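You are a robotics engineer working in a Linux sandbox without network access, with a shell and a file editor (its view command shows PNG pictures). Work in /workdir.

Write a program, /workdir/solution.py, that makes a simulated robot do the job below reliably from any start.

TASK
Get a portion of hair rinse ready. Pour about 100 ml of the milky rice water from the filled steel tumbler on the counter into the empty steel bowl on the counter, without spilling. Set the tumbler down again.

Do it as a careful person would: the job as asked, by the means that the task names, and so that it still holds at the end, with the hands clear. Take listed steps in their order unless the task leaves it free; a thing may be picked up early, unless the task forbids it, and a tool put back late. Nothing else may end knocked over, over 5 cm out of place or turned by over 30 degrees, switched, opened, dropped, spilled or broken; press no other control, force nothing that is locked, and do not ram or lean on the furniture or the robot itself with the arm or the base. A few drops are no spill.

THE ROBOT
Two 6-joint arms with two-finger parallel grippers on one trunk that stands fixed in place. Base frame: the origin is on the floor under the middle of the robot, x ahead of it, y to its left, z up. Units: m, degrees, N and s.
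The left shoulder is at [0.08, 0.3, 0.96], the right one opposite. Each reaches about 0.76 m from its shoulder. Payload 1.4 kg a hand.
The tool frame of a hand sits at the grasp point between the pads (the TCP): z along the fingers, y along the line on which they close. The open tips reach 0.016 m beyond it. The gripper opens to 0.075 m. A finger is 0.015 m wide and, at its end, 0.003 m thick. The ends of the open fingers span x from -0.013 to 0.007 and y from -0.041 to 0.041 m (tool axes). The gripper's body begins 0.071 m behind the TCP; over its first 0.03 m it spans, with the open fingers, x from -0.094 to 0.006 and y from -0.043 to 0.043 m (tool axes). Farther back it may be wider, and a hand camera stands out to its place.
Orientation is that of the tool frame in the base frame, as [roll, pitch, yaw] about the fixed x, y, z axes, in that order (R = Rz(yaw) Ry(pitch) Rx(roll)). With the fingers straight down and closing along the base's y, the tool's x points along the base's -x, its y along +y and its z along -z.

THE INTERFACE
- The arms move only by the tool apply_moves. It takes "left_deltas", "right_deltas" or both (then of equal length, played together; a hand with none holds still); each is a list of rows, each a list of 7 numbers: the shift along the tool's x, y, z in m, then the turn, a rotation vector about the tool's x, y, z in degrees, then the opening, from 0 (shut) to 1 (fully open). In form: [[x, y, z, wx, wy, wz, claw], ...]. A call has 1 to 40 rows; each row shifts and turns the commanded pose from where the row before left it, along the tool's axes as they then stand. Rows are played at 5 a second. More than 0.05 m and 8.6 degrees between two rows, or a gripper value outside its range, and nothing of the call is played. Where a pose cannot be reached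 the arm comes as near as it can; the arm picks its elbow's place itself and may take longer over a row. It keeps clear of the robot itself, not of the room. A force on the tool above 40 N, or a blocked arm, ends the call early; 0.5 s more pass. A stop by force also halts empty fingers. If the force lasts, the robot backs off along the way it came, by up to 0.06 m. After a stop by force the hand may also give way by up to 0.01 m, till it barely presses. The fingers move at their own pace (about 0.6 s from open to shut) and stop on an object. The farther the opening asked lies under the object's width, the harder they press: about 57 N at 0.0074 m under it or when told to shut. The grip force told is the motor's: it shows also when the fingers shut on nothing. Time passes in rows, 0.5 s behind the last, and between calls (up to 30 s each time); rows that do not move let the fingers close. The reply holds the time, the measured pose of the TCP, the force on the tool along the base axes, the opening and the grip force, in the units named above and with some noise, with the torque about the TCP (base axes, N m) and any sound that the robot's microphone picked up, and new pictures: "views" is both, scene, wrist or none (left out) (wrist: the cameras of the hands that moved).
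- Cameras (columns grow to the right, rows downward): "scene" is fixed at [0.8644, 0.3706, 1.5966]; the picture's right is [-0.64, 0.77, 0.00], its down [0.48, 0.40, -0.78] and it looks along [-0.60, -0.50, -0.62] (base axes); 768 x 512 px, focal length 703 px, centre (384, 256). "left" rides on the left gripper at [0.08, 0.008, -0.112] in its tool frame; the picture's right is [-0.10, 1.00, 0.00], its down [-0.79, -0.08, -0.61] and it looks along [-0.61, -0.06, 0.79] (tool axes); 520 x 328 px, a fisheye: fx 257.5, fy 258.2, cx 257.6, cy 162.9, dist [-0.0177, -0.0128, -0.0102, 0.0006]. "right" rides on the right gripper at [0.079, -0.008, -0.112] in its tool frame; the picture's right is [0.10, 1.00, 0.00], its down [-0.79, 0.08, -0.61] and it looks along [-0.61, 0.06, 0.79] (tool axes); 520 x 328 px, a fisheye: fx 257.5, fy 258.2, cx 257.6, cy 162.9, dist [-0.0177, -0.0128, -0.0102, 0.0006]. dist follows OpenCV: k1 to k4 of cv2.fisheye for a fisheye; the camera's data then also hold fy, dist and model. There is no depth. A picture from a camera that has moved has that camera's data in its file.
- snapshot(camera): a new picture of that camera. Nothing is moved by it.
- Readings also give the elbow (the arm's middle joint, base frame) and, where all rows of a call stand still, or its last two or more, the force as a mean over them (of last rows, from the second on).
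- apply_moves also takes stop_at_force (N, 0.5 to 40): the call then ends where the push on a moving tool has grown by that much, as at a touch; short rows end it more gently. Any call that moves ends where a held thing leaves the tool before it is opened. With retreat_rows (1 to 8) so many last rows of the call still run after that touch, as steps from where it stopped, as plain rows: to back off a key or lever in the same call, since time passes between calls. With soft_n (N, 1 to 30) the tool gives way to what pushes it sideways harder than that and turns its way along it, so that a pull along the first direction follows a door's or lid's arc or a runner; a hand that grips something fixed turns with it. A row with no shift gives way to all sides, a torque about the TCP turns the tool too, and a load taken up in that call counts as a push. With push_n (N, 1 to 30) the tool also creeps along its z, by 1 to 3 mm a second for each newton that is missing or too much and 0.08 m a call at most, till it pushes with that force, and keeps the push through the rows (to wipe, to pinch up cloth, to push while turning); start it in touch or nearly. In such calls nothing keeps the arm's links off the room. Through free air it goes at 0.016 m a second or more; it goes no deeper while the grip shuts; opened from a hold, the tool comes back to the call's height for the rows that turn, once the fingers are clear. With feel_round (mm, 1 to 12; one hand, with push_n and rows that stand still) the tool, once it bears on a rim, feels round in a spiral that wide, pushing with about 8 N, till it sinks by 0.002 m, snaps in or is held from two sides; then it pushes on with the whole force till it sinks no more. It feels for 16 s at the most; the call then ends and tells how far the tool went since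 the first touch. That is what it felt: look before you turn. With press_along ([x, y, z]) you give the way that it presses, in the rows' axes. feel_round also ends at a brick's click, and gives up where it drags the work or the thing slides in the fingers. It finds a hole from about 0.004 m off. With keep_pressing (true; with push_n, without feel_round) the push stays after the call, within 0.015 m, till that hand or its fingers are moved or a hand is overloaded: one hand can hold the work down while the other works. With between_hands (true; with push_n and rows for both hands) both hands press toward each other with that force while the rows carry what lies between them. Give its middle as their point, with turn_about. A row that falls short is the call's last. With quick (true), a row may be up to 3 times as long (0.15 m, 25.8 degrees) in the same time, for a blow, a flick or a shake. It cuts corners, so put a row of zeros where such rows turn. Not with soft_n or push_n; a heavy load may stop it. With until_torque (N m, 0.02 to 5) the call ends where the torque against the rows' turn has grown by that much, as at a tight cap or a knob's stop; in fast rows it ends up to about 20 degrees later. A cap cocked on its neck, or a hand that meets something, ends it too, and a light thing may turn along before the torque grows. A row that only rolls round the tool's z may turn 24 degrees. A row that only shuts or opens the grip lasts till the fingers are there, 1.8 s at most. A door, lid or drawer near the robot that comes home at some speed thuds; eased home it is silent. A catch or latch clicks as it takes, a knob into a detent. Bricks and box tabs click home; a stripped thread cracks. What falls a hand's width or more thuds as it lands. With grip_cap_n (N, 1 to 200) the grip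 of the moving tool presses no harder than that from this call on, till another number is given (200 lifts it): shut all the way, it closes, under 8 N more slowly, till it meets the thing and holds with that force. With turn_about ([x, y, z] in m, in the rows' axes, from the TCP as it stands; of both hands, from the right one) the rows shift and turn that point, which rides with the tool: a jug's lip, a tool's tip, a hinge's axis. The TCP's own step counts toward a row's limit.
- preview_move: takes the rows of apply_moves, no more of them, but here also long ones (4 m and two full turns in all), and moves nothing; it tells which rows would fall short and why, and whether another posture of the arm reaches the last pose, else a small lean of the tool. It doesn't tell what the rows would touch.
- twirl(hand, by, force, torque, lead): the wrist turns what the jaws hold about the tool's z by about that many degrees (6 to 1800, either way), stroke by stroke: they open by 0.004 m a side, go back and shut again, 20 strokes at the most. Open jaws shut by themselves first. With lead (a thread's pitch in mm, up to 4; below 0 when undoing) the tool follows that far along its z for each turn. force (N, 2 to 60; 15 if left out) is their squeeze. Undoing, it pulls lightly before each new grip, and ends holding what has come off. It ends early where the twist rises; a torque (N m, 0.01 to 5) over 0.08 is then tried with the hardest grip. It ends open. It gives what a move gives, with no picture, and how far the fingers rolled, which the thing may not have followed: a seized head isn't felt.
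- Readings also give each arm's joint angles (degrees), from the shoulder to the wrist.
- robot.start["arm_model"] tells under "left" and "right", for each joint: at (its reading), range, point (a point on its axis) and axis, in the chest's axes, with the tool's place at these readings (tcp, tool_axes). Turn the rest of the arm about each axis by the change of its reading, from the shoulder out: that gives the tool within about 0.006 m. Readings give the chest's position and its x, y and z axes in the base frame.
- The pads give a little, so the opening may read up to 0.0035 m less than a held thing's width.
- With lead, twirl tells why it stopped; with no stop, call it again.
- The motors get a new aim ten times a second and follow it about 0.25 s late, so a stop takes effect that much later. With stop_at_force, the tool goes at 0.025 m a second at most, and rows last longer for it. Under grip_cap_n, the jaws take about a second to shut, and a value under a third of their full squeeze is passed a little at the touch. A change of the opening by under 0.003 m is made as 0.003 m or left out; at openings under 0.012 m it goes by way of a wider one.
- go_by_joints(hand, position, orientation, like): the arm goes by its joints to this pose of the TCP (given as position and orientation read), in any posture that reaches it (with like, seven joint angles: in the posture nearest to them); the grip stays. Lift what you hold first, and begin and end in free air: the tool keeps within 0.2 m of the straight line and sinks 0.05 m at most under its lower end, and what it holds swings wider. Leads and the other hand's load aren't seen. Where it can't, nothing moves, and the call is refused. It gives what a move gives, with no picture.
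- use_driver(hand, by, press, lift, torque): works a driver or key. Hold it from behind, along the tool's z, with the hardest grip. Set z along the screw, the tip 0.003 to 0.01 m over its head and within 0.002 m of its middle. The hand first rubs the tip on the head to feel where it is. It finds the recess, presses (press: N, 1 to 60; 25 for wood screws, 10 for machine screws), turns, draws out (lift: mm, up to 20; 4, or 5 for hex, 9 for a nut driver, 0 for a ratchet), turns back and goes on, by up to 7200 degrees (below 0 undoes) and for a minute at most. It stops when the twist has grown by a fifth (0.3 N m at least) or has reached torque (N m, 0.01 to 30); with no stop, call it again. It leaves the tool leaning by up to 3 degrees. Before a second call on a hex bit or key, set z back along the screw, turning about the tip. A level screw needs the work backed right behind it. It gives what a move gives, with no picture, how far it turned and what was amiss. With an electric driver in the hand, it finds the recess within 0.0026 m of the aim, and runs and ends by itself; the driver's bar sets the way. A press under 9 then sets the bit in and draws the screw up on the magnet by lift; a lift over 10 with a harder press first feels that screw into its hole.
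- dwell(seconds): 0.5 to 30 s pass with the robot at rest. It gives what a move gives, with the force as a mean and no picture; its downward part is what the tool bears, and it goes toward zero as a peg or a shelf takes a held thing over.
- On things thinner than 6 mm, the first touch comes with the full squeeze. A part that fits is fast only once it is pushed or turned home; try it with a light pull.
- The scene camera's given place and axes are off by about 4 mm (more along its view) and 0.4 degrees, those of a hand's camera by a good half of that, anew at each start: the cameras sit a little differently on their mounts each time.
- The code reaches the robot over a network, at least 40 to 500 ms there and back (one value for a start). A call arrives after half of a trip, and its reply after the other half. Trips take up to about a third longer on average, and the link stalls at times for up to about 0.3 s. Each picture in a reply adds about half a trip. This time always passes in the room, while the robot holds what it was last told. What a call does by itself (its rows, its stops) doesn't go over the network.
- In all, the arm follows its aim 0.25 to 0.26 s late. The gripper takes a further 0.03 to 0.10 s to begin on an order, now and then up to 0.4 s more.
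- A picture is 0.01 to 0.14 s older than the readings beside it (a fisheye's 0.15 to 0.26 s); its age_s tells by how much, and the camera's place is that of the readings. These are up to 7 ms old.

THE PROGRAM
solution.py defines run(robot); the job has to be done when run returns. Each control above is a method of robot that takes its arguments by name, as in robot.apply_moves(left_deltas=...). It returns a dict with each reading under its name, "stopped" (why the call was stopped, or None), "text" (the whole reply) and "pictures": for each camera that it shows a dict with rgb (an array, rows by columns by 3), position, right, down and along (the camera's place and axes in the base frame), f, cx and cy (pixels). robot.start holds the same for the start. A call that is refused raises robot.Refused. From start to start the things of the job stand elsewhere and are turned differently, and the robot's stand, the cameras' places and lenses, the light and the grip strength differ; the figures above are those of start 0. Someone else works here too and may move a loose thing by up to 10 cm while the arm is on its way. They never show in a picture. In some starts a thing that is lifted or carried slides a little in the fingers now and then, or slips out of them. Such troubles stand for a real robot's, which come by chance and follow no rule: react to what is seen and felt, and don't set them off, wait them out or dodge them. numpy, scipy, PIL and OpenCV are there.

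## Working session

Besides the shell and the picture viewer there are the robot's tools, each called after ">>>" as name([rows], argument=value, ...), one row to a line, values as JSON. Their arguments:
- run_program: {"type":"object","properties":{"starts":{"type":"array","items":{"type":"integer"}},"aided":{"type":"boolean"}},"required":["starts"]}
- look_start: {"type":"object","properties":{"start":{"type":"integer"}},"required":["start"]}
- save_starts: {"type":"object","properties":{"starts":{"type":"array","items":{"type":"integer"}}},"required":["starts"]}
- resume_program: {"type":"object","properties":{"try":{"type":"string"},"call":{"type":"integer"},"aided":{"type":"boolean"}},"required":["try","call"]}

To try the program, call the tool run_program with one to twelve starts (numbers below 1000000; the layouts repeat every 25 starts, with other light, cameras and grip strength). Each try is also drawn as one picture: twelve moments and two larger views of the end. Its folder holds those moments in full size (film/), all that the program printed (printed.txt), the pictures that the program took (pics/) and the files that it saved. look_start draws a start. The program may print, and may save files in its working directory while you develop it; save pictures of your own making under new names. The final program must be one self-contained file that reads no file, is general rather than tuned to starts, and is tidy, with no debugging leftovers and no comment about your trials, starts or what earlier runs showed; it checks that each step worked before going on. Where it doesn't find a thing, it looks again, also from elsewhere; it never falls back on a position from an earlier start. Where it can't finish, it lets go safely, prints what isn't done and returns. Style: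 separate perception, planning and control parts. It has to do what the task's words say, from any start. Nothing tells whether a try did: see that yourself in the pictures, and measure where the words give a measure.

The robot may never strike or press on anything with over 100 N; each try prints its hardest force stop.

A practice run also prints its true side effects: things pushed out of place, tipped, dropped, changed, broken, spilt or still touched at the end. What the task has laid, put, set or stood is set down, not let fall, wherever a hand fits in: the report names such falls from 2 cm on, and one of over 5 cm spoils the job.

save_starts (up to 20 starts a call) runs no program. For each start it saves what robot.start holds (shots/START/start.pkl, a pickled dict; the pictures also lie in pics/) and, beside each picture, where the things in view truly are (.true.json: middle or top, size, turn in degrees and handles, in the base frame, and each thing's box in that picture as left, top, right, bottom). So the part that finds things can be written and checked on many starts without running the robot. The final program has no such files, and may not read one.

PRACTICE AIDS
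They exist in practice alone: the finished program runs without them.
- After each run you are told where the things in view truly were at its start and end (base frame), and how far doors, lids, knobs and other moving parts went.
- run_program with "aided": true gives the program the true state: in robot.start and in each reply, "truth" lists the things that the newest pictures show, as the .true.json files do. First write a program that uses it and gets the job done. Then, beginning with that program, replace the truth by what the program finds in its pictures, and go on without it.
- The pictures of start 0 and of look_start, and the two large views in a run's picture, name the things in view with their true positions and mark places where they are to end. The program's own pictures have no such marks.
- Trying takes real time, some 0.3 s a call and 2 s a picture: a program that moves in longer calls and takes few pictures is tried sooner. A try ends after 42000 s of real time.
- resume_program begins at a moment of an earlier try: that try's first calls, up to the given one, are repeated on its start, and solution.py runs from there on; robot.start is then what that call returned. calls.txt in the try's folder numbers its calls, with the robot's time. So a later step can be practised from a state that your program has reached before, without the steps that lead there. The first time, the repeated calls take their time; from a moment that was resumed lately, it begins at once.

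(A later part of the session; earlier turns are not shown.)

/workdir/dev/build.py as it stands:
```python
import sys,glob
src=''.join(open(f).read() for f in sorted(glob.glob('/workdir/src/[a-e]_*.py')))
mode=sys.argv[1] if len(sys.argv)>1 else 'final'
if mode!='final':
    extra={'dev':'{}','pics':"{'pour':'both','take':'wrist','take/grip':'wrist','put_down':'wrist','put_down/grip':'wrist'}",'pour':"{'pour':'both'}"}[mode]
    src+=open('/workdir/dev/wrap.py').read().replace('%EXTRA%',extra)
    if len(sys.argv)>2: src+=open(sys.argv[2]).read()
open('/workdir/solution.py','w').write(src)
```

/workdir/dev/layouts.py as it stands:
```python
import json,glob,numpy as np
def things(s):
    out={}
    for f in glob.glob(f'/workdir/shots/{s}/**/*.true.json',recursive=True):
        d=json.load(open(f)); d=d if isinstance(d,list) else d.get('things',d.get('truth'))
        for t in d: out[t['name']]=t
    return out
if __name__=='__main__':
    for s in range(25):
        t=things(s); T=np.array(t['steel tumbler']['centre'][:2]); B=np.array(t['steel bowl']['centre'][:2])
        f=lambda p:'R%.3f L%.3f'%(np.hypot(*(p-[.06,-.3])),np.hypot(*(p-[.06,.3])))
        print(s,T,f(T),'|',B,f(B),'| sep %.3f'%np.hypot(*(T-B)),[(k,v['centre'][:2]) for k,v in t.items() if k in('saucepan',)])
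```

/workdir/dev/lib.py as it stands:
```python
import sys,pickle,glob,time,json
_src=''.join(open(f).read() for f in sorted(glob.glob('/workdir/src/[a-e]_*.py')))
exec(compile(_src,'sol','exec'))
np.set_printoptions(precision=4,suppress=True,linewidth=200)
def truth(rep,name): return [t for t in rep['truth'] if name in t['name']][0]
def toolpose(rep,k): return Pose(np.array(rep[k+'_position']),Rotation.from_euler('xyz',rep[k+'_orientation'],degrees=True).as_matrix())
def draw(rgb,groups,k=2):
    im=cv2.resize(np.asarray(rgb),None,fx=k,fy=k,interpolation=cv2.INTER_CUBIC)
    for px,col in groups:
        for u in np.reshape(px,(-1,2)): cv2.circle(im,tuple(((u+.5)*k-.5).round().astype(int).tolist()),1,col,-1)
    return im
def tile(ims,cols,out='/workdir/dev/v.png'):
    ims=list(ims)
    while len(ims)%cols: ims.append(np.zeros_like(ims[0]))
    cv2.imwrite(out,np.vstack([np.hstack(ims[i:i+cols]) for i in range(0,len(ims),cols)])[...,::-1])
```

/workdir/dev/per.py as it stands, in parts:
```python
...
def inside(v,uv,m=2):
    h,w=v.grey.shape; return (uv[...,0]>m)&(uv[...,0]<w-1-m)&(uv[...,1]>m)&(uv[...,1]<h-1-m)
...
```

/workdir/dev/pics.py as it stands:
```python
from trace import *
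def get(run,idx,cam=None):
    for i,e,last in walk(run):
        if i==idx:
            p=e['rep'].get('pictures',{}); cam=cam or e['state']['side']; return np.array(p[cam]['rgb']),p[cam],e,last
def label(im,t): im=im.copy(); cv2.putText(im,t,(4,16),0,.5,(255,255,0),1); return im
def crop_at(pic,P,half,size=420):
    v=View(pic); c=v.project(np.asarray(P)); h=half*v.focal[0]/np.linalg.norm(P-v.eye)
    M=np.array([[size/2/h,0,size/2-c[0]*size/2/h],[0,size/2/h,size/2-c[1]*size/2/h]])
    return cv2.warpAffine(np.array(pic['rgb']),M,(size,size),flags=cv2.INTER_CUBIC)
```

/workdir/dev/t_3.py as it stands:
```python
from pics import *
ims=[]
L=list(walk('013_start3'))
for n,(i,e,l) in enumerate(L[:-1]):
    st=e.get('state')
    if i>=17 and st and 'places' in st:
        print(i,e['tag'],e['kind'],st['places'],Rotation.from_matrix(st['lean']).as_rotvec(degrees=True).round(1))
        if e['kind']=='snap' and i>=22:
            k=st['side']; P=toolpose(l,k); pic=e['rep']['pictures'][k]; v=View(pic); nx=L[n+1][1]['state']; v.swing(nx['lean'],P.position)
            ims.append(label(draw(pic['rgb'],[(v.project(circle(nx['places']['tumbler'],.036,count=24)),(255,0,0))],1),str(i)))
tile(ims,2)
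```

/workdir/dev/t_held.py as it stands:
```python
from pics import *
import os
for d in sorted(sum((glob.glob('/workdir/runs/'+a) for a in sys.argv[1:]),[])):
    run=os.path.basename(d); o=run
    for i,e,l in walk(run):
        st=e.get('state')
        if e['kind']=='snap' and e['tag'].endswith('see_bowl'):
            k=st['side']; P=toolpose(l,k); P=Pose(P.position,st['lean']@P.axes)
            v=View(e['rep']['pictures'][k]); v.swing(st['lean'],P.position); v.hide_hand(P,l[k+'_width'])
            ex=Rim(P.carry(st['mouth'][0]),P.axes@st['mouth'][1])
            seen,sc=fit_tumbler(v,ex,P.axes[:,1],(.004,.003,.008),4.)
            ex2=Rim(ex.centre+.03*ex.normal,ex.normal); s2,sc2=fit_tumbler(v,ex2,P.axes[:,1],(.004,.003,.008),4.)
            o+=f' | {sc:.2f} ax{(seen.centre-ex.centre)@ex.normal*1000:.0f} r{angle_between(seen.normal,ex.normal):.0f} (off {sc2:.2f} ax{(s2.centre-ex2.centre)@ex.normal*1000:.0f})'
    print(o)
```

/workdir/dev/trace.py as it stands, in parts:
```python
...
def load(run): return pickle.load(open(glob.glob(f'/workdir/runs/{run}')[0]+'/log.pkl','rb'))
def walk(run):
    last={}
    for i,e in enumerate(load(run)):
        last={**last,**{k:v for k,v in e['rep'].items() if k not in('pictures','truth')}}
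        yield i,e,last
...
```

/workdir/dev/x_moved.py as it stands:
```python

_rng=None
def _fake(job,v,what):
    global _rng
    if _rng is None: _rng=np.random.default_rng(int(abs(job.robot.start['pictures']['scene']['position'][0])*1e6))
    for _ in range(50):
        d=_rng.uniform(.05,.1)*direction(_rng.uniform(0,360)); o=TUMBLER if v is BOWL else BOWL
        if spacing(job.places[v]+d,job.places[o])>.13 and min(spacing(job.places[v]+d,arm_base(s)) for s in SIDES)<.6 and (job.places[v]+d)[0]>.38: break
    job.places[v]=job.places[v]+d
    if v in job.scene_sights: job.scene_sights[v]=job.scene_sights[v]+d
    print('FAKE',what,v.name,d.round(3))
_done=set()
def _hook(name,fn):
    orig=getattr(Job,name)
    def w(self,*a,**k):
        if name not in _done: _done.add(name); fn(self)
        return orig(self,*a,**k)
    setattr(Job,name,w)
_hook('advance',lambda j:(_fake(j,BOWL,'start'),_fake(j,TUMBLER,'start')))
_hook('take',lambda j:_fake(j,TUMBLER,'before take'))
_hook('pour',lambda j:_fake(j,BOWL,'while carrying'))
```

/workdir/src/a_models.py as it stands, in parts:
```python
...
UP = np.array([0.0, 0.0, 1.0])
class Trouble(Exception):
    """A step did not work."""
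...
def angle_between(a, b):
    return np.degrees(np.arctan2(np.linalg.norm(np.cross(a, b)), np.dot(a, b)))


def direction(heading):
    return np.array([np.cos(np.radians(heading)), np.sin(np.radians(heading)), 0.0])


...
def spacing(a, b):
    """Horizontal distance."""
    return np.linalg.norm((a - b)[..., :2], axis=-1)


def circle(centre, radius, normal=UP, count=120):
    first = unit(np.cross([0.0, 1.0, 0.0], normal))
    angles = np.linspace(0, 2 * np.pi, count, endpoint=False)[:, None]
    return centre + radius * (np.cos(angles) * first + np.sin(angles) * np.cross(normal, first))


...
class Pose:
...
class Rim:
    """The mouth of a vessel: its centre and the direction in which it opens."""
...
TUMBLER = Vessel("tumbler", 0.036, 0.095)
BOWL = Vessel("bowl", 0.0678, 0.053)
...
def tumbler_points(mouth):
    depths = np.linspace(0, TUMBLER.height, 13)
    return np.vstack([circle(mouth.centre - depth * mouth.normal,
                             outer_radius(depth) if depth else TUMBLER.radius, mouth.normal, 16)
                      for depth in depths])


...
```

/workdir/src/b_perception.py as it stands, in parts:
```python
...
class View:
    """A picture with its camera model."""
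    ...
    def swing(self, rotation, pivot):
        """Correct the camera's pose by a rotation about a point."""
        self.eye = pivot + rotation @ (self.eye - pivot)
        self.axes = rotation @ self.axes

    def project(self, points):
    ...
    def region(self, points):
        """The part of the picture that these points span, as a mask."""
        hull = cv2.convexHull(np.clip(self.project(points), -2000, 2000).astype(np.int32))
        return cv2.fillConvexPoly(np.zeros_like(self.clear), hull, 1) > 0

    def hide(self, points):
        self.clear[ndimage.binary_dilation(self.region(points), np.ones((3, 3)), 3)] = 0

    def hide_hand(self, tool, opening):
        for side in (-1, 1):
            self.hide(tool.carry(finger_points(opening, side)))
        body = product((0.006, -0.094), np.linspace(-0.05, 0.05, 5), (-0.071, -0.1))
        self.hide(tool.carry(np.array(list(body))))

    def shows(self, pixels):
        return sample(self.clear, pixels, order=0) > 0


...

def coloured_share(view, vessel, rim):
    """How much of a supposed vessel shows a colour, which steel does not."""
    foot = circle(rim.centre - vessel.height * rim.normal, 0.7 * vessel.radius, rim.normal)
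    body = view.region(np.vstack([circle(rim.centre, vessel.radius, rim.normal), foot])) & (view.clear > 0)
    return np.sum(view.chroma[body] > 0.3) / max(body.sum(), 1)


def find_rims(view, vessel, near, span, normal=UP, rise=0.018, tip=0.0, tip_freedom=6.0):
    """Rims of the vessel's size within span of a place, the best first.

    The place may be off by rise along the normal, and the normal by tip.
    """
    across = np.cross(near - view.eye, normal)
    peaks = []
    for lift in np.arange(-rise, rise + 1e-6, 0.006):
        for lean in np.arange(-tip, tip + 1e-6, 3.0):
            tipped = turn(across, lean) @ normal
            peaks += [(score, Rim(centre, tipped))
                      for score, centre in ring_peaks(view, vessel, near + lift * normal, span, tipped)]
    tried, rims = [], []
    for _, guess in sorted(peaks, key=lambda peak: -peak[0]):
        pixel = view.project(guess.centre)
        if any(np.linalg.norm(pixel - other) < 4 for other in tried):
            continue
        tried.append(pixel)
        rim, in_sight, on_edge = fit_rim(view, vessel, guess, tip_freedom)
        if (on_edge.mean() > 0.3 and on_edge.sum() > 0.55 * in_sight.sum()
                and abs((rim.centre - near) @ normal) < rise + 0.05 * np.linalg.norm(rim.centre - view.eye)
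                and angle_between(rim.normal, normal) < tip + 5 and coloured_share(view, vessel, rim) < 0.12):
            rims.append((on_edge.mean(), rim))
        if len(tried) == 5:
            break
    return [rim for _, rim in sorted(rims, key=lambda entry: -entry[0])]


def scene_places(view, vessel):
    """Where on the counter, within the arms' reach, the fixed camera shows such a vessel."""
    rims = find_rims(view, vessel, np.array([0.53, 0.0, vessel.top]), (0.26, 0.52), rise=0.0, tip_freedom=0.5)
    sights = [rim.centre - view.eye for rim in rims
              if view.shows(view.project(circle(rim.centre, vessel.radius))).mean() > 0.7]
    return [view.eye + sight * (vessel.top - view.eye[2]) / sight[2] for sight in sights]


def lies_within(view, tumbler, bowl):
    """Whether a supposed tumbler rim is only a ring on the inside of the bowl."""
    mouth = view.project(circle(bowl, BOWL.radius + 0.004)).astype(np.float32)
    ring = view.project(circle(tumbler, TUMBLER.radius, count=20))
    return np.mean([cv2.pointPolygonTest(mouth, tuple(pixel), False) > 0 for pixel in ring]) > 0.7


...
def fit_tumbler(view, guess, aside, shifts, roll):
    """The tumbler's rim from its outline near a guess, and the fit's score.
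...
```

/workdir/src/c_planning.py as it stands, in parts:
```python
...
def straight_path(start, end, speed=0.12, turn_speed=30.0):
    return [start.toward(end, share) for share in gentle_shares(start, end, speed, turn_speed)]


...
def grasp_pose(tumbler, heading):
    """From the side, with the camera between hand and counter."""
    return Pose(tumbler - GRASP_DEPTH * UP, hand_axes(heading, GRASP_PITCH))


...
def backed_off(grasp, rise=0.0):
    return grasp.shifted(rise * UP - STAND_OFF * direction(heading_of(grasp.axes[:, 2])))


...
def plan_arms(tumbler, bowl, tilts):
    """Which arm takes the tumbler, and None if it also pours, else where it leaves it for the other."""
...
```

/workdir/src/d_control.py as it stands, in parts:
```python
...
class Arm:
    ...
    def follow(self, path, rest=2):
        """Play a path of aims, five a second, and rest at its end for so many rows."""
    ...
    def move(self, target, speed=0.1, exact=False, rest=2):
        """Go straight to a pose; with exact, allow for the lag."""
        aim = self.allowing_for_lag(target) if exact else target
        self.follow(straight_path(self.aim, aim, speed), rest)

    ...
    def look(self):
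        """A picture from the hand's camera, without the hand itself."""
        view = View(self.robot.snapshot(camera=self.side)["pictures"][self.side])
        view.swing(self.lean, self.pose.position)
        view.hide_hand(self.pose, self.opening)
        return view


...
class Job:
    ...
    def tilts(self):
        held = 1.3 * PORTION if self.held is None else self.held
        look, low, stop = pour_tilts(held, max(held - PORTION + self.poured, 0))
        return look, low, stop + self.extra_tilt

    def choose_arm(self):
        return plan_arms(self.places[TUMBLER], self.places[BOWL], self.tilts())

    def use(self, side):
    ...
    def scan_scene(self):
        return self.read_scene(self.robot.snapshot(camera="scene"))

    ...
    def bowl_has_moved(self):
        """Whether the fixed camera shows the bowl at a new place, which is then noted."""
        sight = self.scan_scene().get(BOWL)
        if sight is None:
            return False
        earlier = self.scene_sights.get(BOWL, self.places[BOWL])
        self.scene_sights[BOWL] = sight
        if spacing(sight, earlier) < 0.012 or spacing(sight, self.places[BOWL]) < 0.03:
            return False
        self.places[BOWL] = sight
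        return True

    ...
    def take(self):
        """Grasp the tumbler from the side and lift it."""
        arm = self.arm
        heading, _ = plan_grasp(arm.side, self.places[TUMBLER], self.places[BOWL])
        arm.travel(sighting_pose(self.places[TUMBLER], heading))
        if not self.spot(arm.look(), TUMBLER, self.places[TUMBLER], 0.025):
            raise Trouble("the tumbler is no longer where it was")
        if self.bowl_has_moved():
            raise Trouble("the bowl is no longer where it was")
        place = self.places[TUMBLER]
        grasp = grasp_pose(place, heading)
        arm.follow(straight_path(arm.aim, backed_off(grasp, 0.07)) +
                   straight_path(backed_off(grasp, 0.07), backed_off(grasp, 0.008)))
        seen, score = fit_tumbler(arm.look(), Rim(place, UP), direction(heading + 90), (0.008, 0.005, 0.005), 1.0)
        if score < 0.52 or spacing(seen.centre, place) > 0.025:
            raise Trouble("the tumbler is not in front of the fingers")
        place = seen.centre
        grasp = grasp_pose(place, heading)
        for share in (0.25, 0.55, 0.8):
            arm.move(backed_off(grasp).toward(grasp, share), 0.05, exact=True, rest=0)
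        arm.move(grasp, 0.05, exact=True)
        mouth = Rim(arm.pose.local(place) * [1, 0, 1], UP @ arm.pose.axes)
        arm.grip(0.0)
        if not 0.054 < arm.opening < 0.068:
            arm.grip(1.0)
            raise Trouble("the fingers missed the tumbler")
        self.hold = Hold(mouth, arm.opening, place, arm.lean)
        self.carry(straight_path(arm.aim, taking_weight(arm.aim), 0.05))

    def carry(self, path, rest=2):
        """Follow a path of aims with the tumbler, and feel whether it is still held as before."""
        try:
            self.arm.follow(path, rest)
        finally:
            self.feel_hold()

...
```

```bash
cd /workdir; cat runs/012_start32/printed.txt | head -40; ls runs/012_start32; cd dev; python3 trace.py 012_start32 38 60 | cut -c1-220; cat ../runs/013_start32/printed.txt
```

```text
The tumbler holds 122 ml.
A step failed: the tumbler is not in front of the fingers.
A step failed: the tumbler is not in front of the fingers.
A step failed: the tumbler is not in front of the fingers.
A step failed: the tumbler is not in front of the fingers.
A step failed: the tumbler is not in front of the fingers.
A step failed: the tumbler is not in front of the fingers.
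The tumbler holds 16 ml.
Done: about 107 ml are in the bowl, and the tumbler stands on the counter.
calls.txt
film
film.png
log.pkl
pics
printed.txt
solution.py
38 94s inspect l [ 478  154 1050] w74.9 Fz-3 T [0.532, -0.146, 0.928] 0 dB [-1 -2  6]
39 100s inspect l [ 506 -119 1067] w74.9 Fz-2 T [0.532, -0.146, 0.928] 0 dB [7 5 3]
40 100s inspect l [ 506 -119 1067] w74.9 Fz-2 T [0.532, -0.146, 0.928] 0 dB [7 5 3]
41 105s take l [ 497 -101 1026] w74.9 Fz-1 T [0.532, -0.146, 0.928] 0 dB [7 5 3]
42 105s take l [ 497 -101 1026] w74.9 Fz-1 T [0.532, -0.146, 0.928] 0 dB [7 5 3]
43 105s take/bowl_has_moved/scan_scene l [ 497 -101 1026] w74.9 Fz-1 T [0.532, -0.146, 0.928] 0 dB [7 5 3]
44 110s take l [ 484 -104  939] w74.9 Fz2 T [0.532, -0.146, 0.928] 0 dB [7 5 3]
45 110s take l [ 484 -104  939] w74.9 Fz2 T [0.532, -0.146, 0.928] 0 dB [7 5 3]
46 114s make_safe/back_away l [ 440  -61 1029] w74.9 Fz-2 T [0.532, -0.146, 0.928] 0 dB [7 5 3]
47 117s inspect l [ 464  144 1050] w74.9 Fz-5 T [0.532, -0.146, 0.928] 0 dB [7 5 3]
48 117s inspect l [ 464  144 1050] w74.9 Fz-5 T [0.532, -0.146, 0.928] 0 dB [7 5 3]
49 122s inspect l [ 502 -117 1067] w74.9 Fz-3 T [0.532, -0.146, 0.928] 0 dB [-1 -5  5]
50 122s inspect l [ 502 -117 1067] w74.9 Fz-3 T [0.532, -0.146, 0.928] 0 dB [-1 -5  5]
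51 127s take l [ 499  -99 1033] w74.9 Fz1 T [0.532, -0.146, 0.928] 0 dB [-1 -5  5]
52 127s take l [ 499  -99 1033] w74.9 Fz1 T [0.532, -0.146, 0.928] 0 dB [-1 -5  5]
53 127s take/bowl_has_moved/scan_scene l [ 499  -99 1033] w74.9 Fz1 T [0.532, -0.146, 0.928] 0 dB [-1 -5  5]
54 132s take l [ 485 -104  939] w74.9 Fz3 T [0.532, -0.146, 0.928] 0 dB [-1 -5  5]
55 132s take l [ 485 -104  939] w74.9 Fz3 T [0.532, -0.146, 0.928] 0 dB [-1 -5  5]
56 136s make_safe/back_away l [ 440  -63 1029] w74.9 Fz-4 T [0.532, -0.146, 0.928] 0 dB [-1 -5  5]
57 139s inspect l [ 476  151 1049] w74.9 Fz-3 T [0.532, -0.146, 0.928] 0 dB [-1 -5  5]
58 139s inspect l [ 476  151 1049] w74.9 Fz-3 T [0.532, -0.146, 0.928] 0 dB [-1 -5  5]
59 144s inspect l [ 501 -116 1065] w74.9 Fz-3 T [0.532, -0.146, 0.928] 0 dB [ 1 -2  5]
60 144s inspect l [ 501 -116 1065] w74.9 Fz-3 T [0.532, -0.146, 0.928] 0 dB [ 1 -2  5]
FAKE start bowl [ 0.04  -0.053  0.   ]
FAKE start tumbler [-0.08  -0.035  0.   ]
The tumbler holds 122 ml.
FAKE before take tumbler [-0.01   0.088  0.   ]
A step failed: the tumbler is no longer where it was.
A step failed: there is no way for the hand to its next place.
A step failed: the tumbler is not in front of the fingers.
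A step failed: the tumbler is not in front of the fingers.
FAKE while carrying bowl [-0.047 -0.028  0.   ]
The tumbler holds 20 ml.
Done: about 102 ml are in the bowl, and the tumbler stands on the counter.
```

```bash
cd /workdir/dev; cat ../runs/013_start3/printed.txt; python3 t_3.py | cut -c1-260 | head -20; cat trace.py
```

```text
FAKE start bowl [ 0.002 -0.094  0.   ]
FAKE start tumbler [ 0.096 -0.     0.   ]
The tumbler holds 132 ml.
FAKE before take tumbler [0.066 0.021 0.   ]
A step failed: the tumbler is no longer where it was.
A step failed: the vessels are out of reach.
A step failed: the vessels are out of reach.
A step failed: the vessels are out of reach.
A step failed: the vessels are out of reach.
A step failed: the vessels are out of reach.
A step failed: the vessels are out of reach.
A step failed: the vessels are out of reach.
A step failed: the vessels are out of reach.
A step failed: the vessels are out of reach.
Not done: the vessels are out of reach. About 0 ml of 100 are known to be in the bowl.
17 take move {'bowl': array([0.4181, 0.0983, 0.9307]), 'tumbler': array([ 0.4918, -0.166 ,  0.9711])} [-0.5  0.2 -0.1]
18 take snap {'bowl': array([0.4181, 0.0983, 0.9307]), 'tumbler': array([ 0.4918, -0.166 ,  0.9711])} [-0.5  0.2 -0.1]
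19 inspect move {'bowl': array([0.4181, 0.0983, 0.9307]), 'tumbler': array([ 0.4918, -0.166 ,  0.9711])} [-0.5  0.2 -0.1]
20 inspect snap {'bowl': array([0.4181, 0.0983, 0.9307]), 'tumbler': array([ 0.4918, -0.166 ,  0.9711])} [-0.5  0.2 -0.1]
21 inspect move {'bowl': array([0.4182, 0.0987, 0.9312]), 'tumbler': array([ 0.4918, -0.166 ,  0.9711])} [-0.9 -0.5 -0.1]
22 inspect snap {'bowl': array([0.4182, 0.0987, 0.9312]), 'tumbler': array([ 0.4918, -0.166 ,  0.9711])} [-0.9 -0.5 -0.1]
23 inspect move {'bowl': array([0.4182, 0.0987, 0.9312]), 'tumbler': array([ 0.3842, -0.055 ,  1.0158])} [-0.9 -0.6 -0.1]
24 inspect snap {'bowl': array([0.4182, 0.0987, 0.9312]), 'tumbler': array([ 0.3842, -0.055 ,  1.0158])} [-0.9 -0.6 -0.1]
25 inspect move {'bowl': array([0.4182, 0.0987, 0.9312]), 'tumbler': array([ 0.3467, -0.0229,  1.0158])} [-0.9 -0.4 -0.1]
26 inspect snap {'bowl': array([0.4182, 0.0987, 0.9312]), 'tumbler': array([ 0.3467, -0.0229,  1.0158])} [-0.9 -0.4 -0.1]
27 inspect move {'bowl': array([0.4182, 0.0987, 0.9312]), 'tumbler': array([0.3618, 0.0194, 0.9595])} [-1.1 -3.8 -0.1]
28 inspect snap {'bowl': array([0.4182, 0.0987, 0.9312]), 'tumbler': array([0.3618, 0.0194, 0.9595])} [-1.1 -3.8 -0.1]
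29 use move {'bowl': array([0.4182, 0.0987, 0.9312]), 'tumbler': array([0.3618, 0.0299, 0.9658])} [ 1.4  1.6 -0.1]
from lib import *
def load(run): return pickle.load(open(glob.glob(f'/workdir/runs/{run}')[0]+'/log.pkl','rb'))
def walk(run):
    last={}
    for i,e in enumerate(load(run)):
        last={**last,**{k:v for k,v in e['rep'].items() if k not in('pictures','truth')}}
        yield i,e,last
def tr(rep,name):
    t=[t for t in rep.get('truth',[]) if t['name']=='steel '+name]
    return t[0] if t else None
if __name__=='__main__':
    lo,hi=(int(sys.argv[2]),int(sys.argv[3])) if len(sys.argv)>2 else (0,999)
    for i,e,last in walk(sys.argv[1]):
        st=e.get('state')
        if not st or not lo<=i<=hi or e['kind']=='end': continue
        k=st['side']; P=toolpose(last,k); P=Pose(P.position,st['lean']@P.axes)
        o=f"{i} {last['time_s']:.0f}s {e['tag']} {k[0]} {(P.position*1000).round().astype(int)} w{last[k+'_width']*1000:.1f} Fz{last[k+'_force'][2]:.0f}"
        t=tr(e['rep'],'tumbler')
        if st['mouth'] is not None:
            n=P.axes@st['mouth'][1]; mid=P.carry(st['mouth'][0])-n*.0475; o+=f' tilt {angle_between(n,UP):.1f}'
            if t: o+=f" true {t['tilt']} dpos {((np.array(t['centre'])-mid)*1000).round().astype(int)}"
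        elif t: o+=f" T {t['centre']} {t['tilt']}"
        b=tr(e['rep'],'bowl')
        if b and 'bowl' in st['places']: o+=f" dB {((np.r_[b['centre'][:2],.933]-st['places']['bowl'])*1000).round().astype(int)}"
        if e['rep'].get('stopped'): o+=' STOP '+e['rep']['stopped']
        for key in e['rep']:
            if 'sound' in key or 'heard' in key: o+=f" {key}={e['rep'][key]}"
        print(o)
```

View /workdir/dev/v.png

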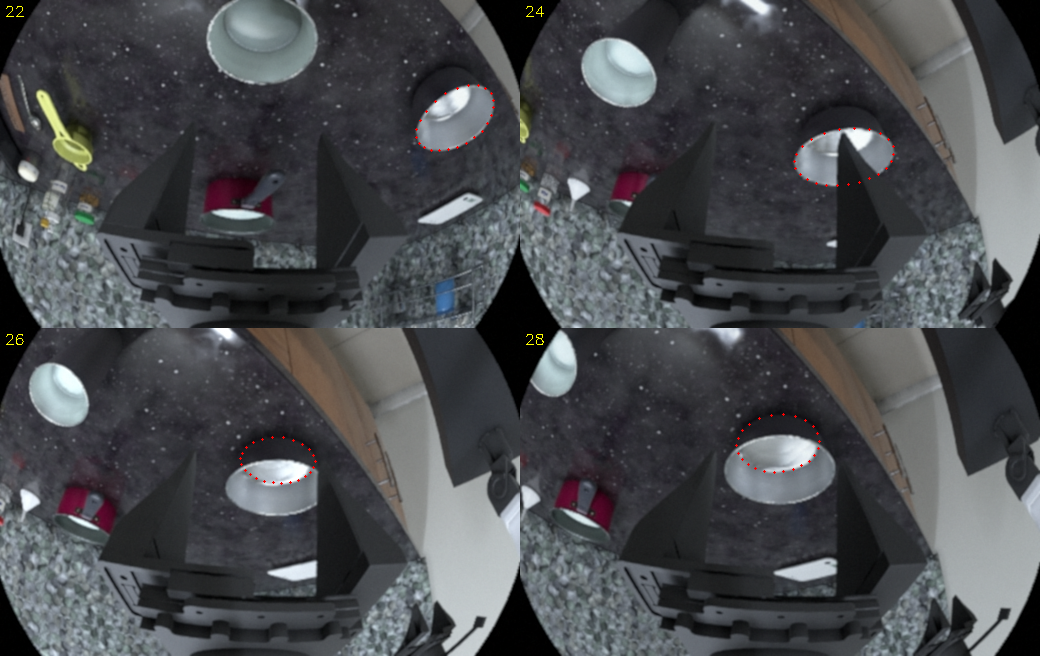

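```bash
cd /workdir/dev; cat lib.py; cat t_scene2.py; cat > t_bright.py <<'EOF'
from pics import *
import os
def stats(v,centre,normal,ves):
    disc=v.region(circle(centre,0.85*ves.radius,normal))&(v.clear>0)
    g=v.grey[disc]
    if g.size<10: return None
    q=np.percentile(g,[5,15,50,85]); return q
rows=[]
for d in sorted(sum((glob.glob('/workdir/runs/'+a) for a in sys.argv[1:]),[])):
    run=os.path.basename(d); L=list(walk(run)); o=[]
    for n,(i,e,l) in enumerate(L[:-1]):
        st=e.get('state')
        if e['kind']=='snap' and st and e['tag'].split('/')[-1] in('inspect','take'):
            nx=L[n+1][1]['state']; k=st['side']
            if not nx or 'tumbler' not in nx['places'] or 'tumbler' not in st['places'] or np.allclose(nx['places']['tumbler'],st['places']['tumbler']): continue
            if toolpose(l,k).position[2]<.99: continue
            P=toolpose(l,k); P=Pose(P.position,nx['lean']@P.axes); v=View(e['rep']['pictures'][k]); v.swing(nx['lean'],P.position); v.hide_hand(P,l[k+'_width'])
            q=stats(v,nx['places']['tumbler'],UP,TUMBLER); o.append((q[1]+10)/(q[3]+10))
    print(run,np.round(o,2))
EOF
python3 t_bright.py '010*' '011*' '012*' '013*'
```

```text
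import sys,pickle,glob,time,json
_src=''.join(open(f).read() for f in sorted(glob.glob('/workdir/src/[a-e]_*.py')))
exec(compile(_src,'sol','exec'))
np.set_printoptions(precision=4,suppress=True,linewidth=200)
def truth(rep,name): return [t for t in rep['truth'] if name in t['name']][0]
def toolpose(rep,k): return Pose(np.array(rep[k+'_position']),Rotation.from_euler('xyz',rep[k+'_orientation'],degrees=True).as_matrix())
def draw(rgb,groups,k=2):
    im=cv2.resize(np.asarray(rgb),None,fx=k,fy=k,interpolation=cv2.INTER_CUBIC)
    for px,col in groups:
        for u in np.reshape(px,(-1,2)): cv2.circle(im,tuple(((u+.5)*k-.5).round().astype(int).tolist()),1,col,-1)
    return im
def tile(ims,cols,out='/workdir/dev/v.png'):
    ims=list(ims)
    while len(ims)%cols: ims.append(np.zeros_like(ims[0]))
    cv2.imwrite(out,np.vstack([np.hstack(ims[i:i+cols]) for i in range(0,len(ims),cols)])[...,::-1])
from lib import *
from layouts import things
for s in range(40):
    st=pickle.load(open(f'/workdir/shots/{s}/start.pkl','rb')); v=View(st['pictures']['scene']); t=things(s); o=f'{s}'
    t0=time.time(); B=scene_places(v,BOWL); T=[p for p in scene_places(v,TUMBLER) if not(B and lies_within(v,p,B[0]))]
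    for L,n in((B,'steel bowl'),(T,'steel tumbler')): o+=' | '+' '.join(str(((p[:2]-t[n]['centre'][:2])*1000).round().astype(int)) for p in L)
    print(o,round(time.time()-t0,1),end=' ;; ' if s%2==0 else '\n')
m=nominal_mouth()
for s in range(25):
    t=things(s); T=np.r_[t['steel tumbler']['centre'][:2],.975]; B=np.r_[t['steel bowl']['centre'][:2],.933]
    tl=pour_tilts(150,50); k,spot=plan_arms(T,B,tl); p,mp=plan_pour(k,m,B,tl)
    print(s,k[0],spot is not None,p.aside,round(mp*1000),round(plan_grasp(k,T,B)[1]*1000),end=' ; ')
010_start10 [0.75 0.77 0.81 0.85 0.64 0.61 0.7 ]
010_start11 [0.85 0.72 0.75 0.79 0.85 0.81 0.8  0.73 0.84 0.8  0.85 0.59 0.7  0.61]
010_start12 [0.85 0.74 0.78 0.84 0.61 0.8  0.65]
010_start13 []
010_start14 [0.78 0.77 0.82 0.79 0.68 0.74 0.76 0.72]
010_start15 [0.75 0.77 0.76 0.8  0.75 0.86 0.62 0.7  0.63]
010_start16 [0.77 0.83 0.82 0.8  0.71 0.76 0.75]
010_start17 [0.82 0.81 0.77 0.79 0.75 0.75 0.69]
010_start18 [0.77 0.75 0.73 0.8  0.77 0.79 0.64 0.62 0.75]
010_start19 [0.77 0.78 0.75 0.84 0.67 0.67 0.74 0.66]
011_start11 [0.76 0.78 0.73 0.82 0.76 0.75 0.82 0.62 0.73 0.65]
011_start13 [0.76 0.73 0.68 0.85 0.73 0.58 0.64]
011_start14 [0.83 0.8  0.81 0.79 0.59 0.78 0.66]
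011_start2 [0.72 0.76 0.73 0.82 0.74 0.85 0.64 0.72 0.7 ]
011_start21 [0.76 0.72 0.76 0.85 0.74 0.74 0.66]
011_start22 [0.75 0.79 0.77 0.8  0.73 0.83 0.66 0.67 0.66]
011_start23 [0.78 0.77 0.73 0.79 0.62 0.61 0.73]
011_start24 [0.56 0.61 0.62 0.62 0.63 0.64 0.64 0.63 0.63 0.64 0.63 0.62 0.64 0.65 0.64 0.63 0.64 0.64 0.64 0.63 0.64 0.64 0.63 0.63 0.64 0.63 0.63 0.62 0.64 0.62 0.64 0.61 0.63 0.64 0.63 0.64 0.64 0.64 0.64
 0.64 0.64]
012_start11 [0.76 0.78 0.73 0.85 0.76 0.83 0.64 0.73 0.64]
012_start24 [0.75 0.69 0.81 0.78 0.56 0.73 0.7 ]
012_start26 [0.72 0.71 0.72 0.81 0.75 0.66 0.67]
012_start27 [0.73 0.78 0.74 0.81 0.73 0.85 0.65 0.7  0.7 ]
012_start28 [0.75 0.79 0.84 0.88 0.63 0.74 0.7 ]
012_start29 [0.8  0.8  0.79 0.75 0.81 0.66 0.69 0.72]
012_start31 [0.76 0.74 0.79 0.72 0.84 0.73 0.83 0.62 0.69 0.67]
012_start32 [0.81 0.72 0.78 0.76 0.84 0.79 0.83 0.78 0.87 0.78 0.88 0.78 0.87 0.79 0.88 0.79 0.84 0.78 0.87 0.63 0.7  0.66]
012_start33 [0.81 0.8  0.81 0.82 0.72 0.75 0.66]
012_start34 [0.74 0.73 0.78 0.85 0.68 0.74 0.75]
012_start35 [0.76 0.77 0.73 0.85 0.64 0.63 0.7 ]
012_start36 [0.75 0.77 0.72 0.84 0.76 0.85 0.64 0.73 0.69]
013_start0 [0.78 0.78 0.78 0.79 0.76 0.76 0.84 0.77 0.8  0.66]Traceback (most recent call last):
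  File "/workdir/dev/t_bright.py", line 18, in <module>
    q=stats(v,nx['places']['tumbler'],UP,TUMBLER); o.append((q[1]+10)/(q[3]+10))
                                                             ~^^^
TypeError: 'NoneType' object is not subscriptable
```

```bash
cd /workdir/dev; cat > t_bright2.py <<'EOF'
from pics import *
from layouts import things
import os
def ratio(v,centre,normal,ves):
    disc=v.region(circle(centre,0.85*ves.radius,normal))&(v.clear>0)
    g=v.grey[disc]
    if g.size<10: return np.nan
    q=np.percentile(g,[15,85])+10; return q[0]/q[1]
T=[];B=[]
for s in range(40):
    st=pickle.load(open(f'/workdir/shots/{s}/start.pkl','rb')); v=View(st['pictures']['scene']); t=things(s)
    b=scene_places(v,BOWL); tt=[p for p in scene_places(v,TUMBLER) if spacing(p,np.array(t['steel tumbler']['centre']))<.03]
    if b: B.append(ratio(v,b[0],UP,BOWL))
    if tt: T.append(ratio(v,tt[0],UP,TUMBLER))
print('scene T',np.sort(np.round(T,2))); print('scene B',np.sort(np.round(B,2)))
B=[]
for d in sorted(sum((glob.glob('/workdir/runs/'+a) for a in ('011*','012*','013*')),[])):
    run=os.path.basename(d); L=list(walk(run)); o=[]
    for n,(i,e,l) in enumerate(L[:-1]):
        st=e.get('state')
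        if e['kind']=='snap' and st and e['tag'].split('/')[-1] in('inspect','take'):
            nx=L[n+1][1]['state']; k=st['side']
            for name,ves in(('bowl',BOWL),('tumbler',TUMBLER)):
                if not nx or name not in nx['places'] or name not in st['places'] or np.allclose(nx['places'][name],st['places'][name]): continue
                P=toolpose(l,k); P=Pose(P.position,nx['lean']@P.axes); v=View(e['rep']['pictures'][k]); v.swing(nx['lean'],P.position); v.hide_hand(P,l[k+'_width'])
                r=ratio(v,nx['places'][name],UP,ves)
                if name=='bowl': B.append(r)
                elif run=='013_start3': print(run,i,round(r,2))
print('hand B',np.sort(np.round(B,2)))
EOF
python3 t_bright2.py
```

```text
scene T [0.74 0.74 0.76 0.76 0.76 0.77 0.77 0.77 0.77 0.78 0.78 0.78 0.78 0.78 0.78 0.78 0.78 0.78 0.79 0.79 0.79 0.79 0.79 0.79 0.8  0.8  0.8  0.8  0.81 0.81 0.81 0.82 0.82 0.83 0.83 0.83 0.83 0.85 0.85
 0.85]
scene B [0.4  0.45 0.45 0.47 0.47 0.48 0.49 0.51 0.51 0.51 0.52 0.52 0.52 0.53 0.53 0.53 0.54 0.54 0.55 0.55 0.56 0.56 0.56 0.56 0.57 0.57 0.58 0.58 0.59 0.59 0.6  0.6  0.61 0.61 0.62 0.62 0.65 0.66 0.66
 0.7 ]
013_start3 10 0.95
013_start3 12 0.76
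013_start3 14 0.74
013_start3 16 0.79
013_start3 22 0.66
013_start3 24 0.76
013_start3 26 0.18
013_start3 28 0.19
hand B [0.46 0.48 0.5  0.5  0.5  0.51 0.51 0.51 0.51 0.51 0.51 0.52 0.52 0.52 0.53 0.53 0.53 0.53 0.53 0.54 0.55 0.55 0.55 0.55 0.55 0.55 0.55 0.56 0.56 0.57 0.57 0.57 0.57 0.57 0.58 0.58 0.58 0.59 0.6
 0.6  0.61 0.61 0.61 0.61 0.61 0.61 0.62 0.62 0.62 0.62 0.62 0.62 0.62 0.63 0.64 0.64 0.64 0.65 0.65 0.65 0.66 0.67 0.67 0.7  0.7 ]
```

```bash
cd /workdir/dev; cat > t_bright3.py <<'EOF'
from pics import *
import os
def ratio(v,centre,normal,ves):
    disc=v.region(circle(centre,0.85*ves.radius,normal))&(v.clear>0)
    g=v.grey[disc]
    if g.size<10: return np.nan
    q=np.percentile(g,[15,85])+10; return q[0]/q[1]
B=[]
for d in sorted(sum((glob.glob('/workdir/runs/'+a) for a in ('011*','012*','013*')),[])):
    run=os.path.basename(d); L=list(walk(run)); o=[]
    for n,(i,e,l) in enumerate(L[:-1]):
        st=e.get('state')
        if e['kind']=='snap' and st and e['tag'].endswith('see_bowl'):
            nx=L[n+1][1]['state']; k=st['side']
            if np.allclose(nx['places']['bowl'],st['places']['bowl']): continue
            P=toolpose(l,k); P=Pose(P.position,nx['lean']@P.axes); v=View(e['rep']['pictures'][k]); v.swing(nx['lean'],P.position); v.hide_hand(P,l[k+'_width'])
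            v.hide(tumbler_points(Rim(P.carry(nx['mouth'][0]),P.axes@nx['mouth'][1])))
            B.append(ratio(v,nx['places']['bowl'],UP,BOWL))
print('held B',np.sort(np.round(B,2)))
EOF
python3 t_bright3.py
```

```text
held B [0.46 0.57 0.58 0.58 0.59 0.59 0.59 0.6  0.6  0.6  0.61 0.62 0.62 0.62 0.62 0.62 0.62 0.63 0.63 0.63 0.64 0.64 0.64 0.64 0.64 0.64 0.64 0.66 0.66 0.66 0.66 0.67 0.67 0.67 0.67 0.67 0.67 0.68 0.69
 0.69 0.69 0.69 0.69 0.7  0.7  0.7  0.7  0.71 0.71 0.71 0.72 0.72 0.73 0.73 0.74 0.74 0.75 0.75 0.75 0.76 0.76 0.76 0.77 0.77 0.77 0.77 0.77 0.78 0.79 0.79 0.79 0.8  0.81 0.81 0.83 0.85 0.87 0.88]
```

```bash
cd /workdir; cp -r src src_v8; python3 - <<'EOF'
import re
p='/workdir/src/b_perception.py'; s=open(p).read()
old=s[s.index('def coloured_share'):s.index('def find_rims')]
new='''def looks_like_steel(view, vessel, rim):
    """Whether a supposed vessel shows no colour, and its mouth is bright throughout."""
    foot = circle(rim.centre - vessel.height * rim.normal, 0.7 * vessel.radius, rim.normal)
    body = view.region(np.vstack([circle(rim.centre, vessel.radius, rim.normal), foot])) & (view.clear > 0)
    mouth = view.region(circle(rim.centre, 0.85 * vessel.radius, rim.normal)) & (view.clear > 0)
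    if not mouth.any():
        return False
    dark, bright = np.percentile(view.grey[mouth], [15, 85]) + 10
    return np.mean(view.chroma[body] > 0.3) < 0.12 and dark > 0.26 * bright


'''
s=s.replace(old,new)
s=s.replace("and angle_between(rim.normal, normal) < tip + 5 and coloured_share(view, vessel, rim) < 0.12):","and angle_between(rim.normal, normal) < tip + 5 and looks_like_steel(view, vessel, rim)):")
s=s.replace('''    """Whether a supposed tumbler rim is only a ring on the inside of the bowl."""
    mouth = view.project(circle(bowl, BOWL.radius + 0.004)).astype(np.float32)''','''    """Whether a supposed tumbler rim is only the bowl's rim, or a ring on its inside."""
    mouth = view.project(circle(bowl, BOWL.radius + 0.015)).astype(np.float32)''')
s=s.rstrip('\n')+'''


def standing_tumbler(view, place, heading):
    """Where the tumbler's rim is, seen from the side along a heading, or None.

    A fit near the expected place stands unless one farther off is clearly better.
    """
    guess, aside = Rim(place, UP), direction(heading + 90)
    near, near_score = fit_tumbler(view, guess, aside, (0.008, 0.005, 0.005), 1.0)
    far, far_score = fit_tumbler(view, guess, aside, (0.012, 0.012, 0.007), 1.5)
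    rim, score = (far, far_score) if far_score > near_score + 0.04 else (near, near_score)
    enough = np.interp(spacing(rim.centre, place), [0.008, 0.02], [0.52, 0.62])
    return rim.centre if score > enough and spacing(rim.centre, place) < 0.045 else None


'''
open(p,'w').write(s)

p='/workdir/src/d_control.py'; s=open(p).read()
old=s[s.index("        place = self.places[TUMBLER]\n        grasp = grasp_pose(place, heading)\n        arm.follow("):s.index("        for share in (0.25, 0.55, 0.8):")]
new='''        place = self.line_up(heading)
        grasp = grasp_pose(place, heading)
'''
s=s.replace(old,new)
s=s.replace('''    def carry(self, path, rest=2):''','''    def line_up(self, heading):
        """Bring the open hand down squarely in front of the tumbler; gives the place that its outline shows."""
        arm, place = self.arm, self.places[TUMBLER]
        above, before = (backed_off(grasp_pose(place, heading), rise) for rise in (0.07, 0.008))
        arm.follow(straight_path(arm.aim, above) + straight_path(above, before))
        for _ in range(4):
            expected, place = place, standing_tumbler(arm.look(), place, heading)
            if place is None:
                break
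            if np.linalg.norm(place - expected) < 0.01:
                return place
            arm.move(backed_off(grasp_pose(place, heading)), 0.05, exact=True)
        raise Trouble("the tumbler is not in front of the fingers")

    def carry(self, path, rest=2):''')
s=s.replace('''        return plan_arms(self.places[TUMBLER], self.places[BOWL], self.tilts())
''','''        """The plan of the arms; where there is none, both vessels are to be looked for anew."""
        try:
            return plan_arms(self.places[TUMBLER], self.places[BOWL], self.tilts())
        except Trouble:
            self.places.clear()
            raise
''')
s=s.replace('''        sight = self.scan_scene().get(BOWL)
        if sight is None:
            return False''','''        sight = self.scan_scene().get(BOWL)
        if sight is None or spacing(sight, self.places[BOWL]) > 0.2:
            return False''')
open(p,'w').write(s)
EOF
head -c 300 src/c_planning.py; cd dev; sed -i 's/(.004,.003,.008)/(.006,.003,.008)/g' t_held.py; python3 t_held.py '012*' '013*'
```

```text
# ======================================================================================
# Planning
# ======================================================================================

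SIDES = {"right": 1, "left": -1}
JOINT_LOW = np.array([-148.0, -88.0, 2.0, -88.0, 2.0, -118.0])
JOINT_HIGH = n012_start11 | 0.75 ax0 r1 (off 0.74 ax-30) | 0.78 ax0 r0 (off 0.78 ax-30) | 0.72 ax-0 r0 (off 0.72 ax-30)
012_start24 | 0.85 ax5 r1 (off 0.85 ax-25) | 0.84 ax4 r0 (off 0.84 ax-26) | 0.82 ax4 r0 (off 0.82 ax-26)
012_start26 | 0.70 ax-3 r1 (off 0.66 ax-33) | 0.69 ax-3 r1 (off 0.66 ax-32) | 0.68 ax-3 r1 (off 0.67 ax-33)
012_start27 | 0.78 ax2 r0 (off 0.78 ax-28) | 0.78 ax2 r0 (off 0.78 ax-28) | 0.74 ax2 r0 (off 0.74 ax-28)
012_start28 | 0.77 ax0 r1 (off 0.77 ax-28) | 0.77 ax2 r1 (off 0.77 ax-28) | 0.79 ax2 r0 (off 0.79 ax-28)
012_start29 | 0.72 ax1 r1 (off 0.73 ax-29) | 0.79 ax1 r1 (off 0.79 ax-29) | 0.69 ax1 r0 (off 0.69 ax-29)
012_start31 | 0.78 ax2 r2 (off 0.78 ax-28) | 0.78 ax2 r0 (off 0.78 ax-28) | 0.74 ax2 r0 (off 0.74 ax-28)
012_start32 | 0.72 ax-4 r1 (off 0.56 ax-31) | 0.70 ax-4 r2 (off 0.58 ax-31) | 0.68 ax-4 r1 (off 0.54 ax-31)
012_start33 | 0.72 ax3 r2 (off 0.72 ax-27) | 0.73 ax3 r0 (off 0.77 ax-27) | 0.75 ax3 r0 (off 0.75 ax-27)
012_start34 | 0.79 ax3 r1 (off 0.78 ax-27) | 0.75 ax2 r0 (off 0.75 ax-27) | 0.76 ax4 r0 (off 0.76 ax-26)
012_start35 | 0.68 ax-2 r1 (off 0.64 ax-31) | 0.72 ax-1 r0 (off 0.70 ax-31) | 0.68 ax2 r0 (off 0.68 ax-28)
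012_start36 | 0.74 ax2 r0 (off 0.74 ax-28) | 0.80 ax2 r0 (off 0.80 ax-28) | 0.75 ax2 r0 (off 0.75 ax-28)
013_start0 | 0.79 ax3 r2 (off 0.79 ax-27) | 0.83 ax3 r1 (off 0.83 ax-27) | 0.84 ax3 r0 (off 0.84 ax-27) | 0.79 ax2 r0 (off 0.81 ax-27)
013_start12 | 0.75 ax3 r1 (off 0.75 ax-27) | 0.76 ax4 r0 (off 0.76 ax-26) | 0.67 ax3 r0 (off 0.67 ax-27) | 0.72 ax2 r0 (off 0.72 ax-28) | 0.70 ax2 r0 (off 0.70 ax-27)
013_start17 | 0.81 ax2 r0 (off 0.81 ax-28) | 0.76 ax2 r0 (off 0.76 ax-28) | 0.77 ax2 r0 (off 0.77 ax-28) | 0.80 ax2 r0 (off 0.80 ax-28)
013_start3
013_start32 | 0.78 ax-1 r1 (off 0.78 ax-31) | 0.73 ax-1 r0 (off 0.73 ax-31) | 0.75 ax-2 r0 (off 0.72 ax-32) | 0.75 ax-1 r0 (off 0.75 ax-31)
013_start5 | 0.82 ax2 r1 (off 0.82 ax-28) | 0.77 ax1 r0 (off 0.77 ax-29) | 0.75 ax1 r0 (off 0.75 ax-29) | 0.78 ax3 r0 (off 0.78 ax-27)
```

```bash
cd /workdir/dev; python3 t_scene2.py 2>&1 | head -22
```

```text
0 | [-1  3] | [-1  4] 0.8 ;; 1 | [8 1] | [6 1] 0.7
2 | [-4  1] | [-5  3] 0.7 ;; 3 | [12  0] | [10  1] 0.7
4 | [ 0 13] | [ 3 11] 0.6 ;; 5 | [-10   1] | [-11   2] 0.6
6 | [ -1 -18] | [  1 -22] 0.7 ;; 7 | [-3 -1] | [-2  2] 0.7
8 | [-9  4] | [-8  5] 0.7 ;; 9 | [2 0] | [3 1] 0.7
10 | [-12  -5] | [-14 -12] 0.7 ;; 11 | [0 2] | [-3  3] 0.7
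12 | [-6  2] | [-7  4] 0.8 ;; 13 | [-3  6] | [-4  8] 0.7
14 | [-2 -8] | [ -5 -12] 0.7 ;; 15 | [-5  7] | [-3  9] 0.7
16 | [5 8] | [5 7] 0.7 ;; 17 | [-12  -7] | [-10  -3] 0.7
18 | [10 19] | [10 11] 0.7 ;; 19 | [ 0 -3] | [ 0 -2] 0.7
20 | [ 3 -5] | [ 4 -2] 0.7 ;; 21 | [ 3 10] | [3 9] 0.7
22 | [3 1] | [2 1] 0.7 ;; 23 | [1 8] | [2 5] 0.7
24 | [-1 -2] | [-1 -1] 0.7 ;; 25 | [-6 -1] | [-6  2] 0.7
26 | [6 2] | [7 1] 0.7 ;; 27 | [ 1 -1] | [ 1 -2] 0.7
28 | [-5  7] | [-7  5] 0.7 ;; 29 | [4 0] | [ 3 -1] 0.7
30 | [ 1 -4] | [ 0 -4] 0.6 ;; 31 | [-3  6] | [-3  5] 0.7
32 | [-4 13] | [-5 15] 0.7 ;; 33 | [1 5] | [1 4] 0.7
34 | [-6 -3] | [-5 -3] 0.7 ;; 35 | [-2 -1] | [-2 -1] 0.7
36 | [0 2] | [-3  0] 0.7 ;; 37 | [1 6] | [0 6] 0.7
38 | [-8  6] | [-8  6] 0.8 ;; 39 | [ 5 -6] | [ 3 -8] 0.6
0 r False 60 30 30 ; 1 l False -60 30 30 ; 2 r True 72 -37 30 ; 3 r False 60 30 29 ; 4 l False -60 30 26 ; 5 r False 60 30 30 ; 6 r True 72 -13 30 ; 7 r True 72 -19 30 ; 8 r False 72 30 30 ; 9 r False 60 30 30 ; 10 r False 72 25 30 ; 11 r True 72 -34 30 ; 12 l False -60 30 29 ; 13 l False -60 30 30 ; 14 l False -72 29 30 ; 15 r True 72 -49 30 ; 16 r False 60 30 30 ; 17 r False 72 21 30 ; 18 r False 60 30 30 ; 19 r False 60 30 30 ; 20 r False 60 30 30 ; 21 l False -60 30 30 ; 22 r True 72 7 30 ; 23 r False 72 29 30 ; 24 r False 60 30 30 ; 
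```

```bash
cd /workdir; python3 dev/build.py dev dev/x_moved.py; python3 -c "import ast;ast.parse(open('solution.py').read())"
```

```text
(no output)
```

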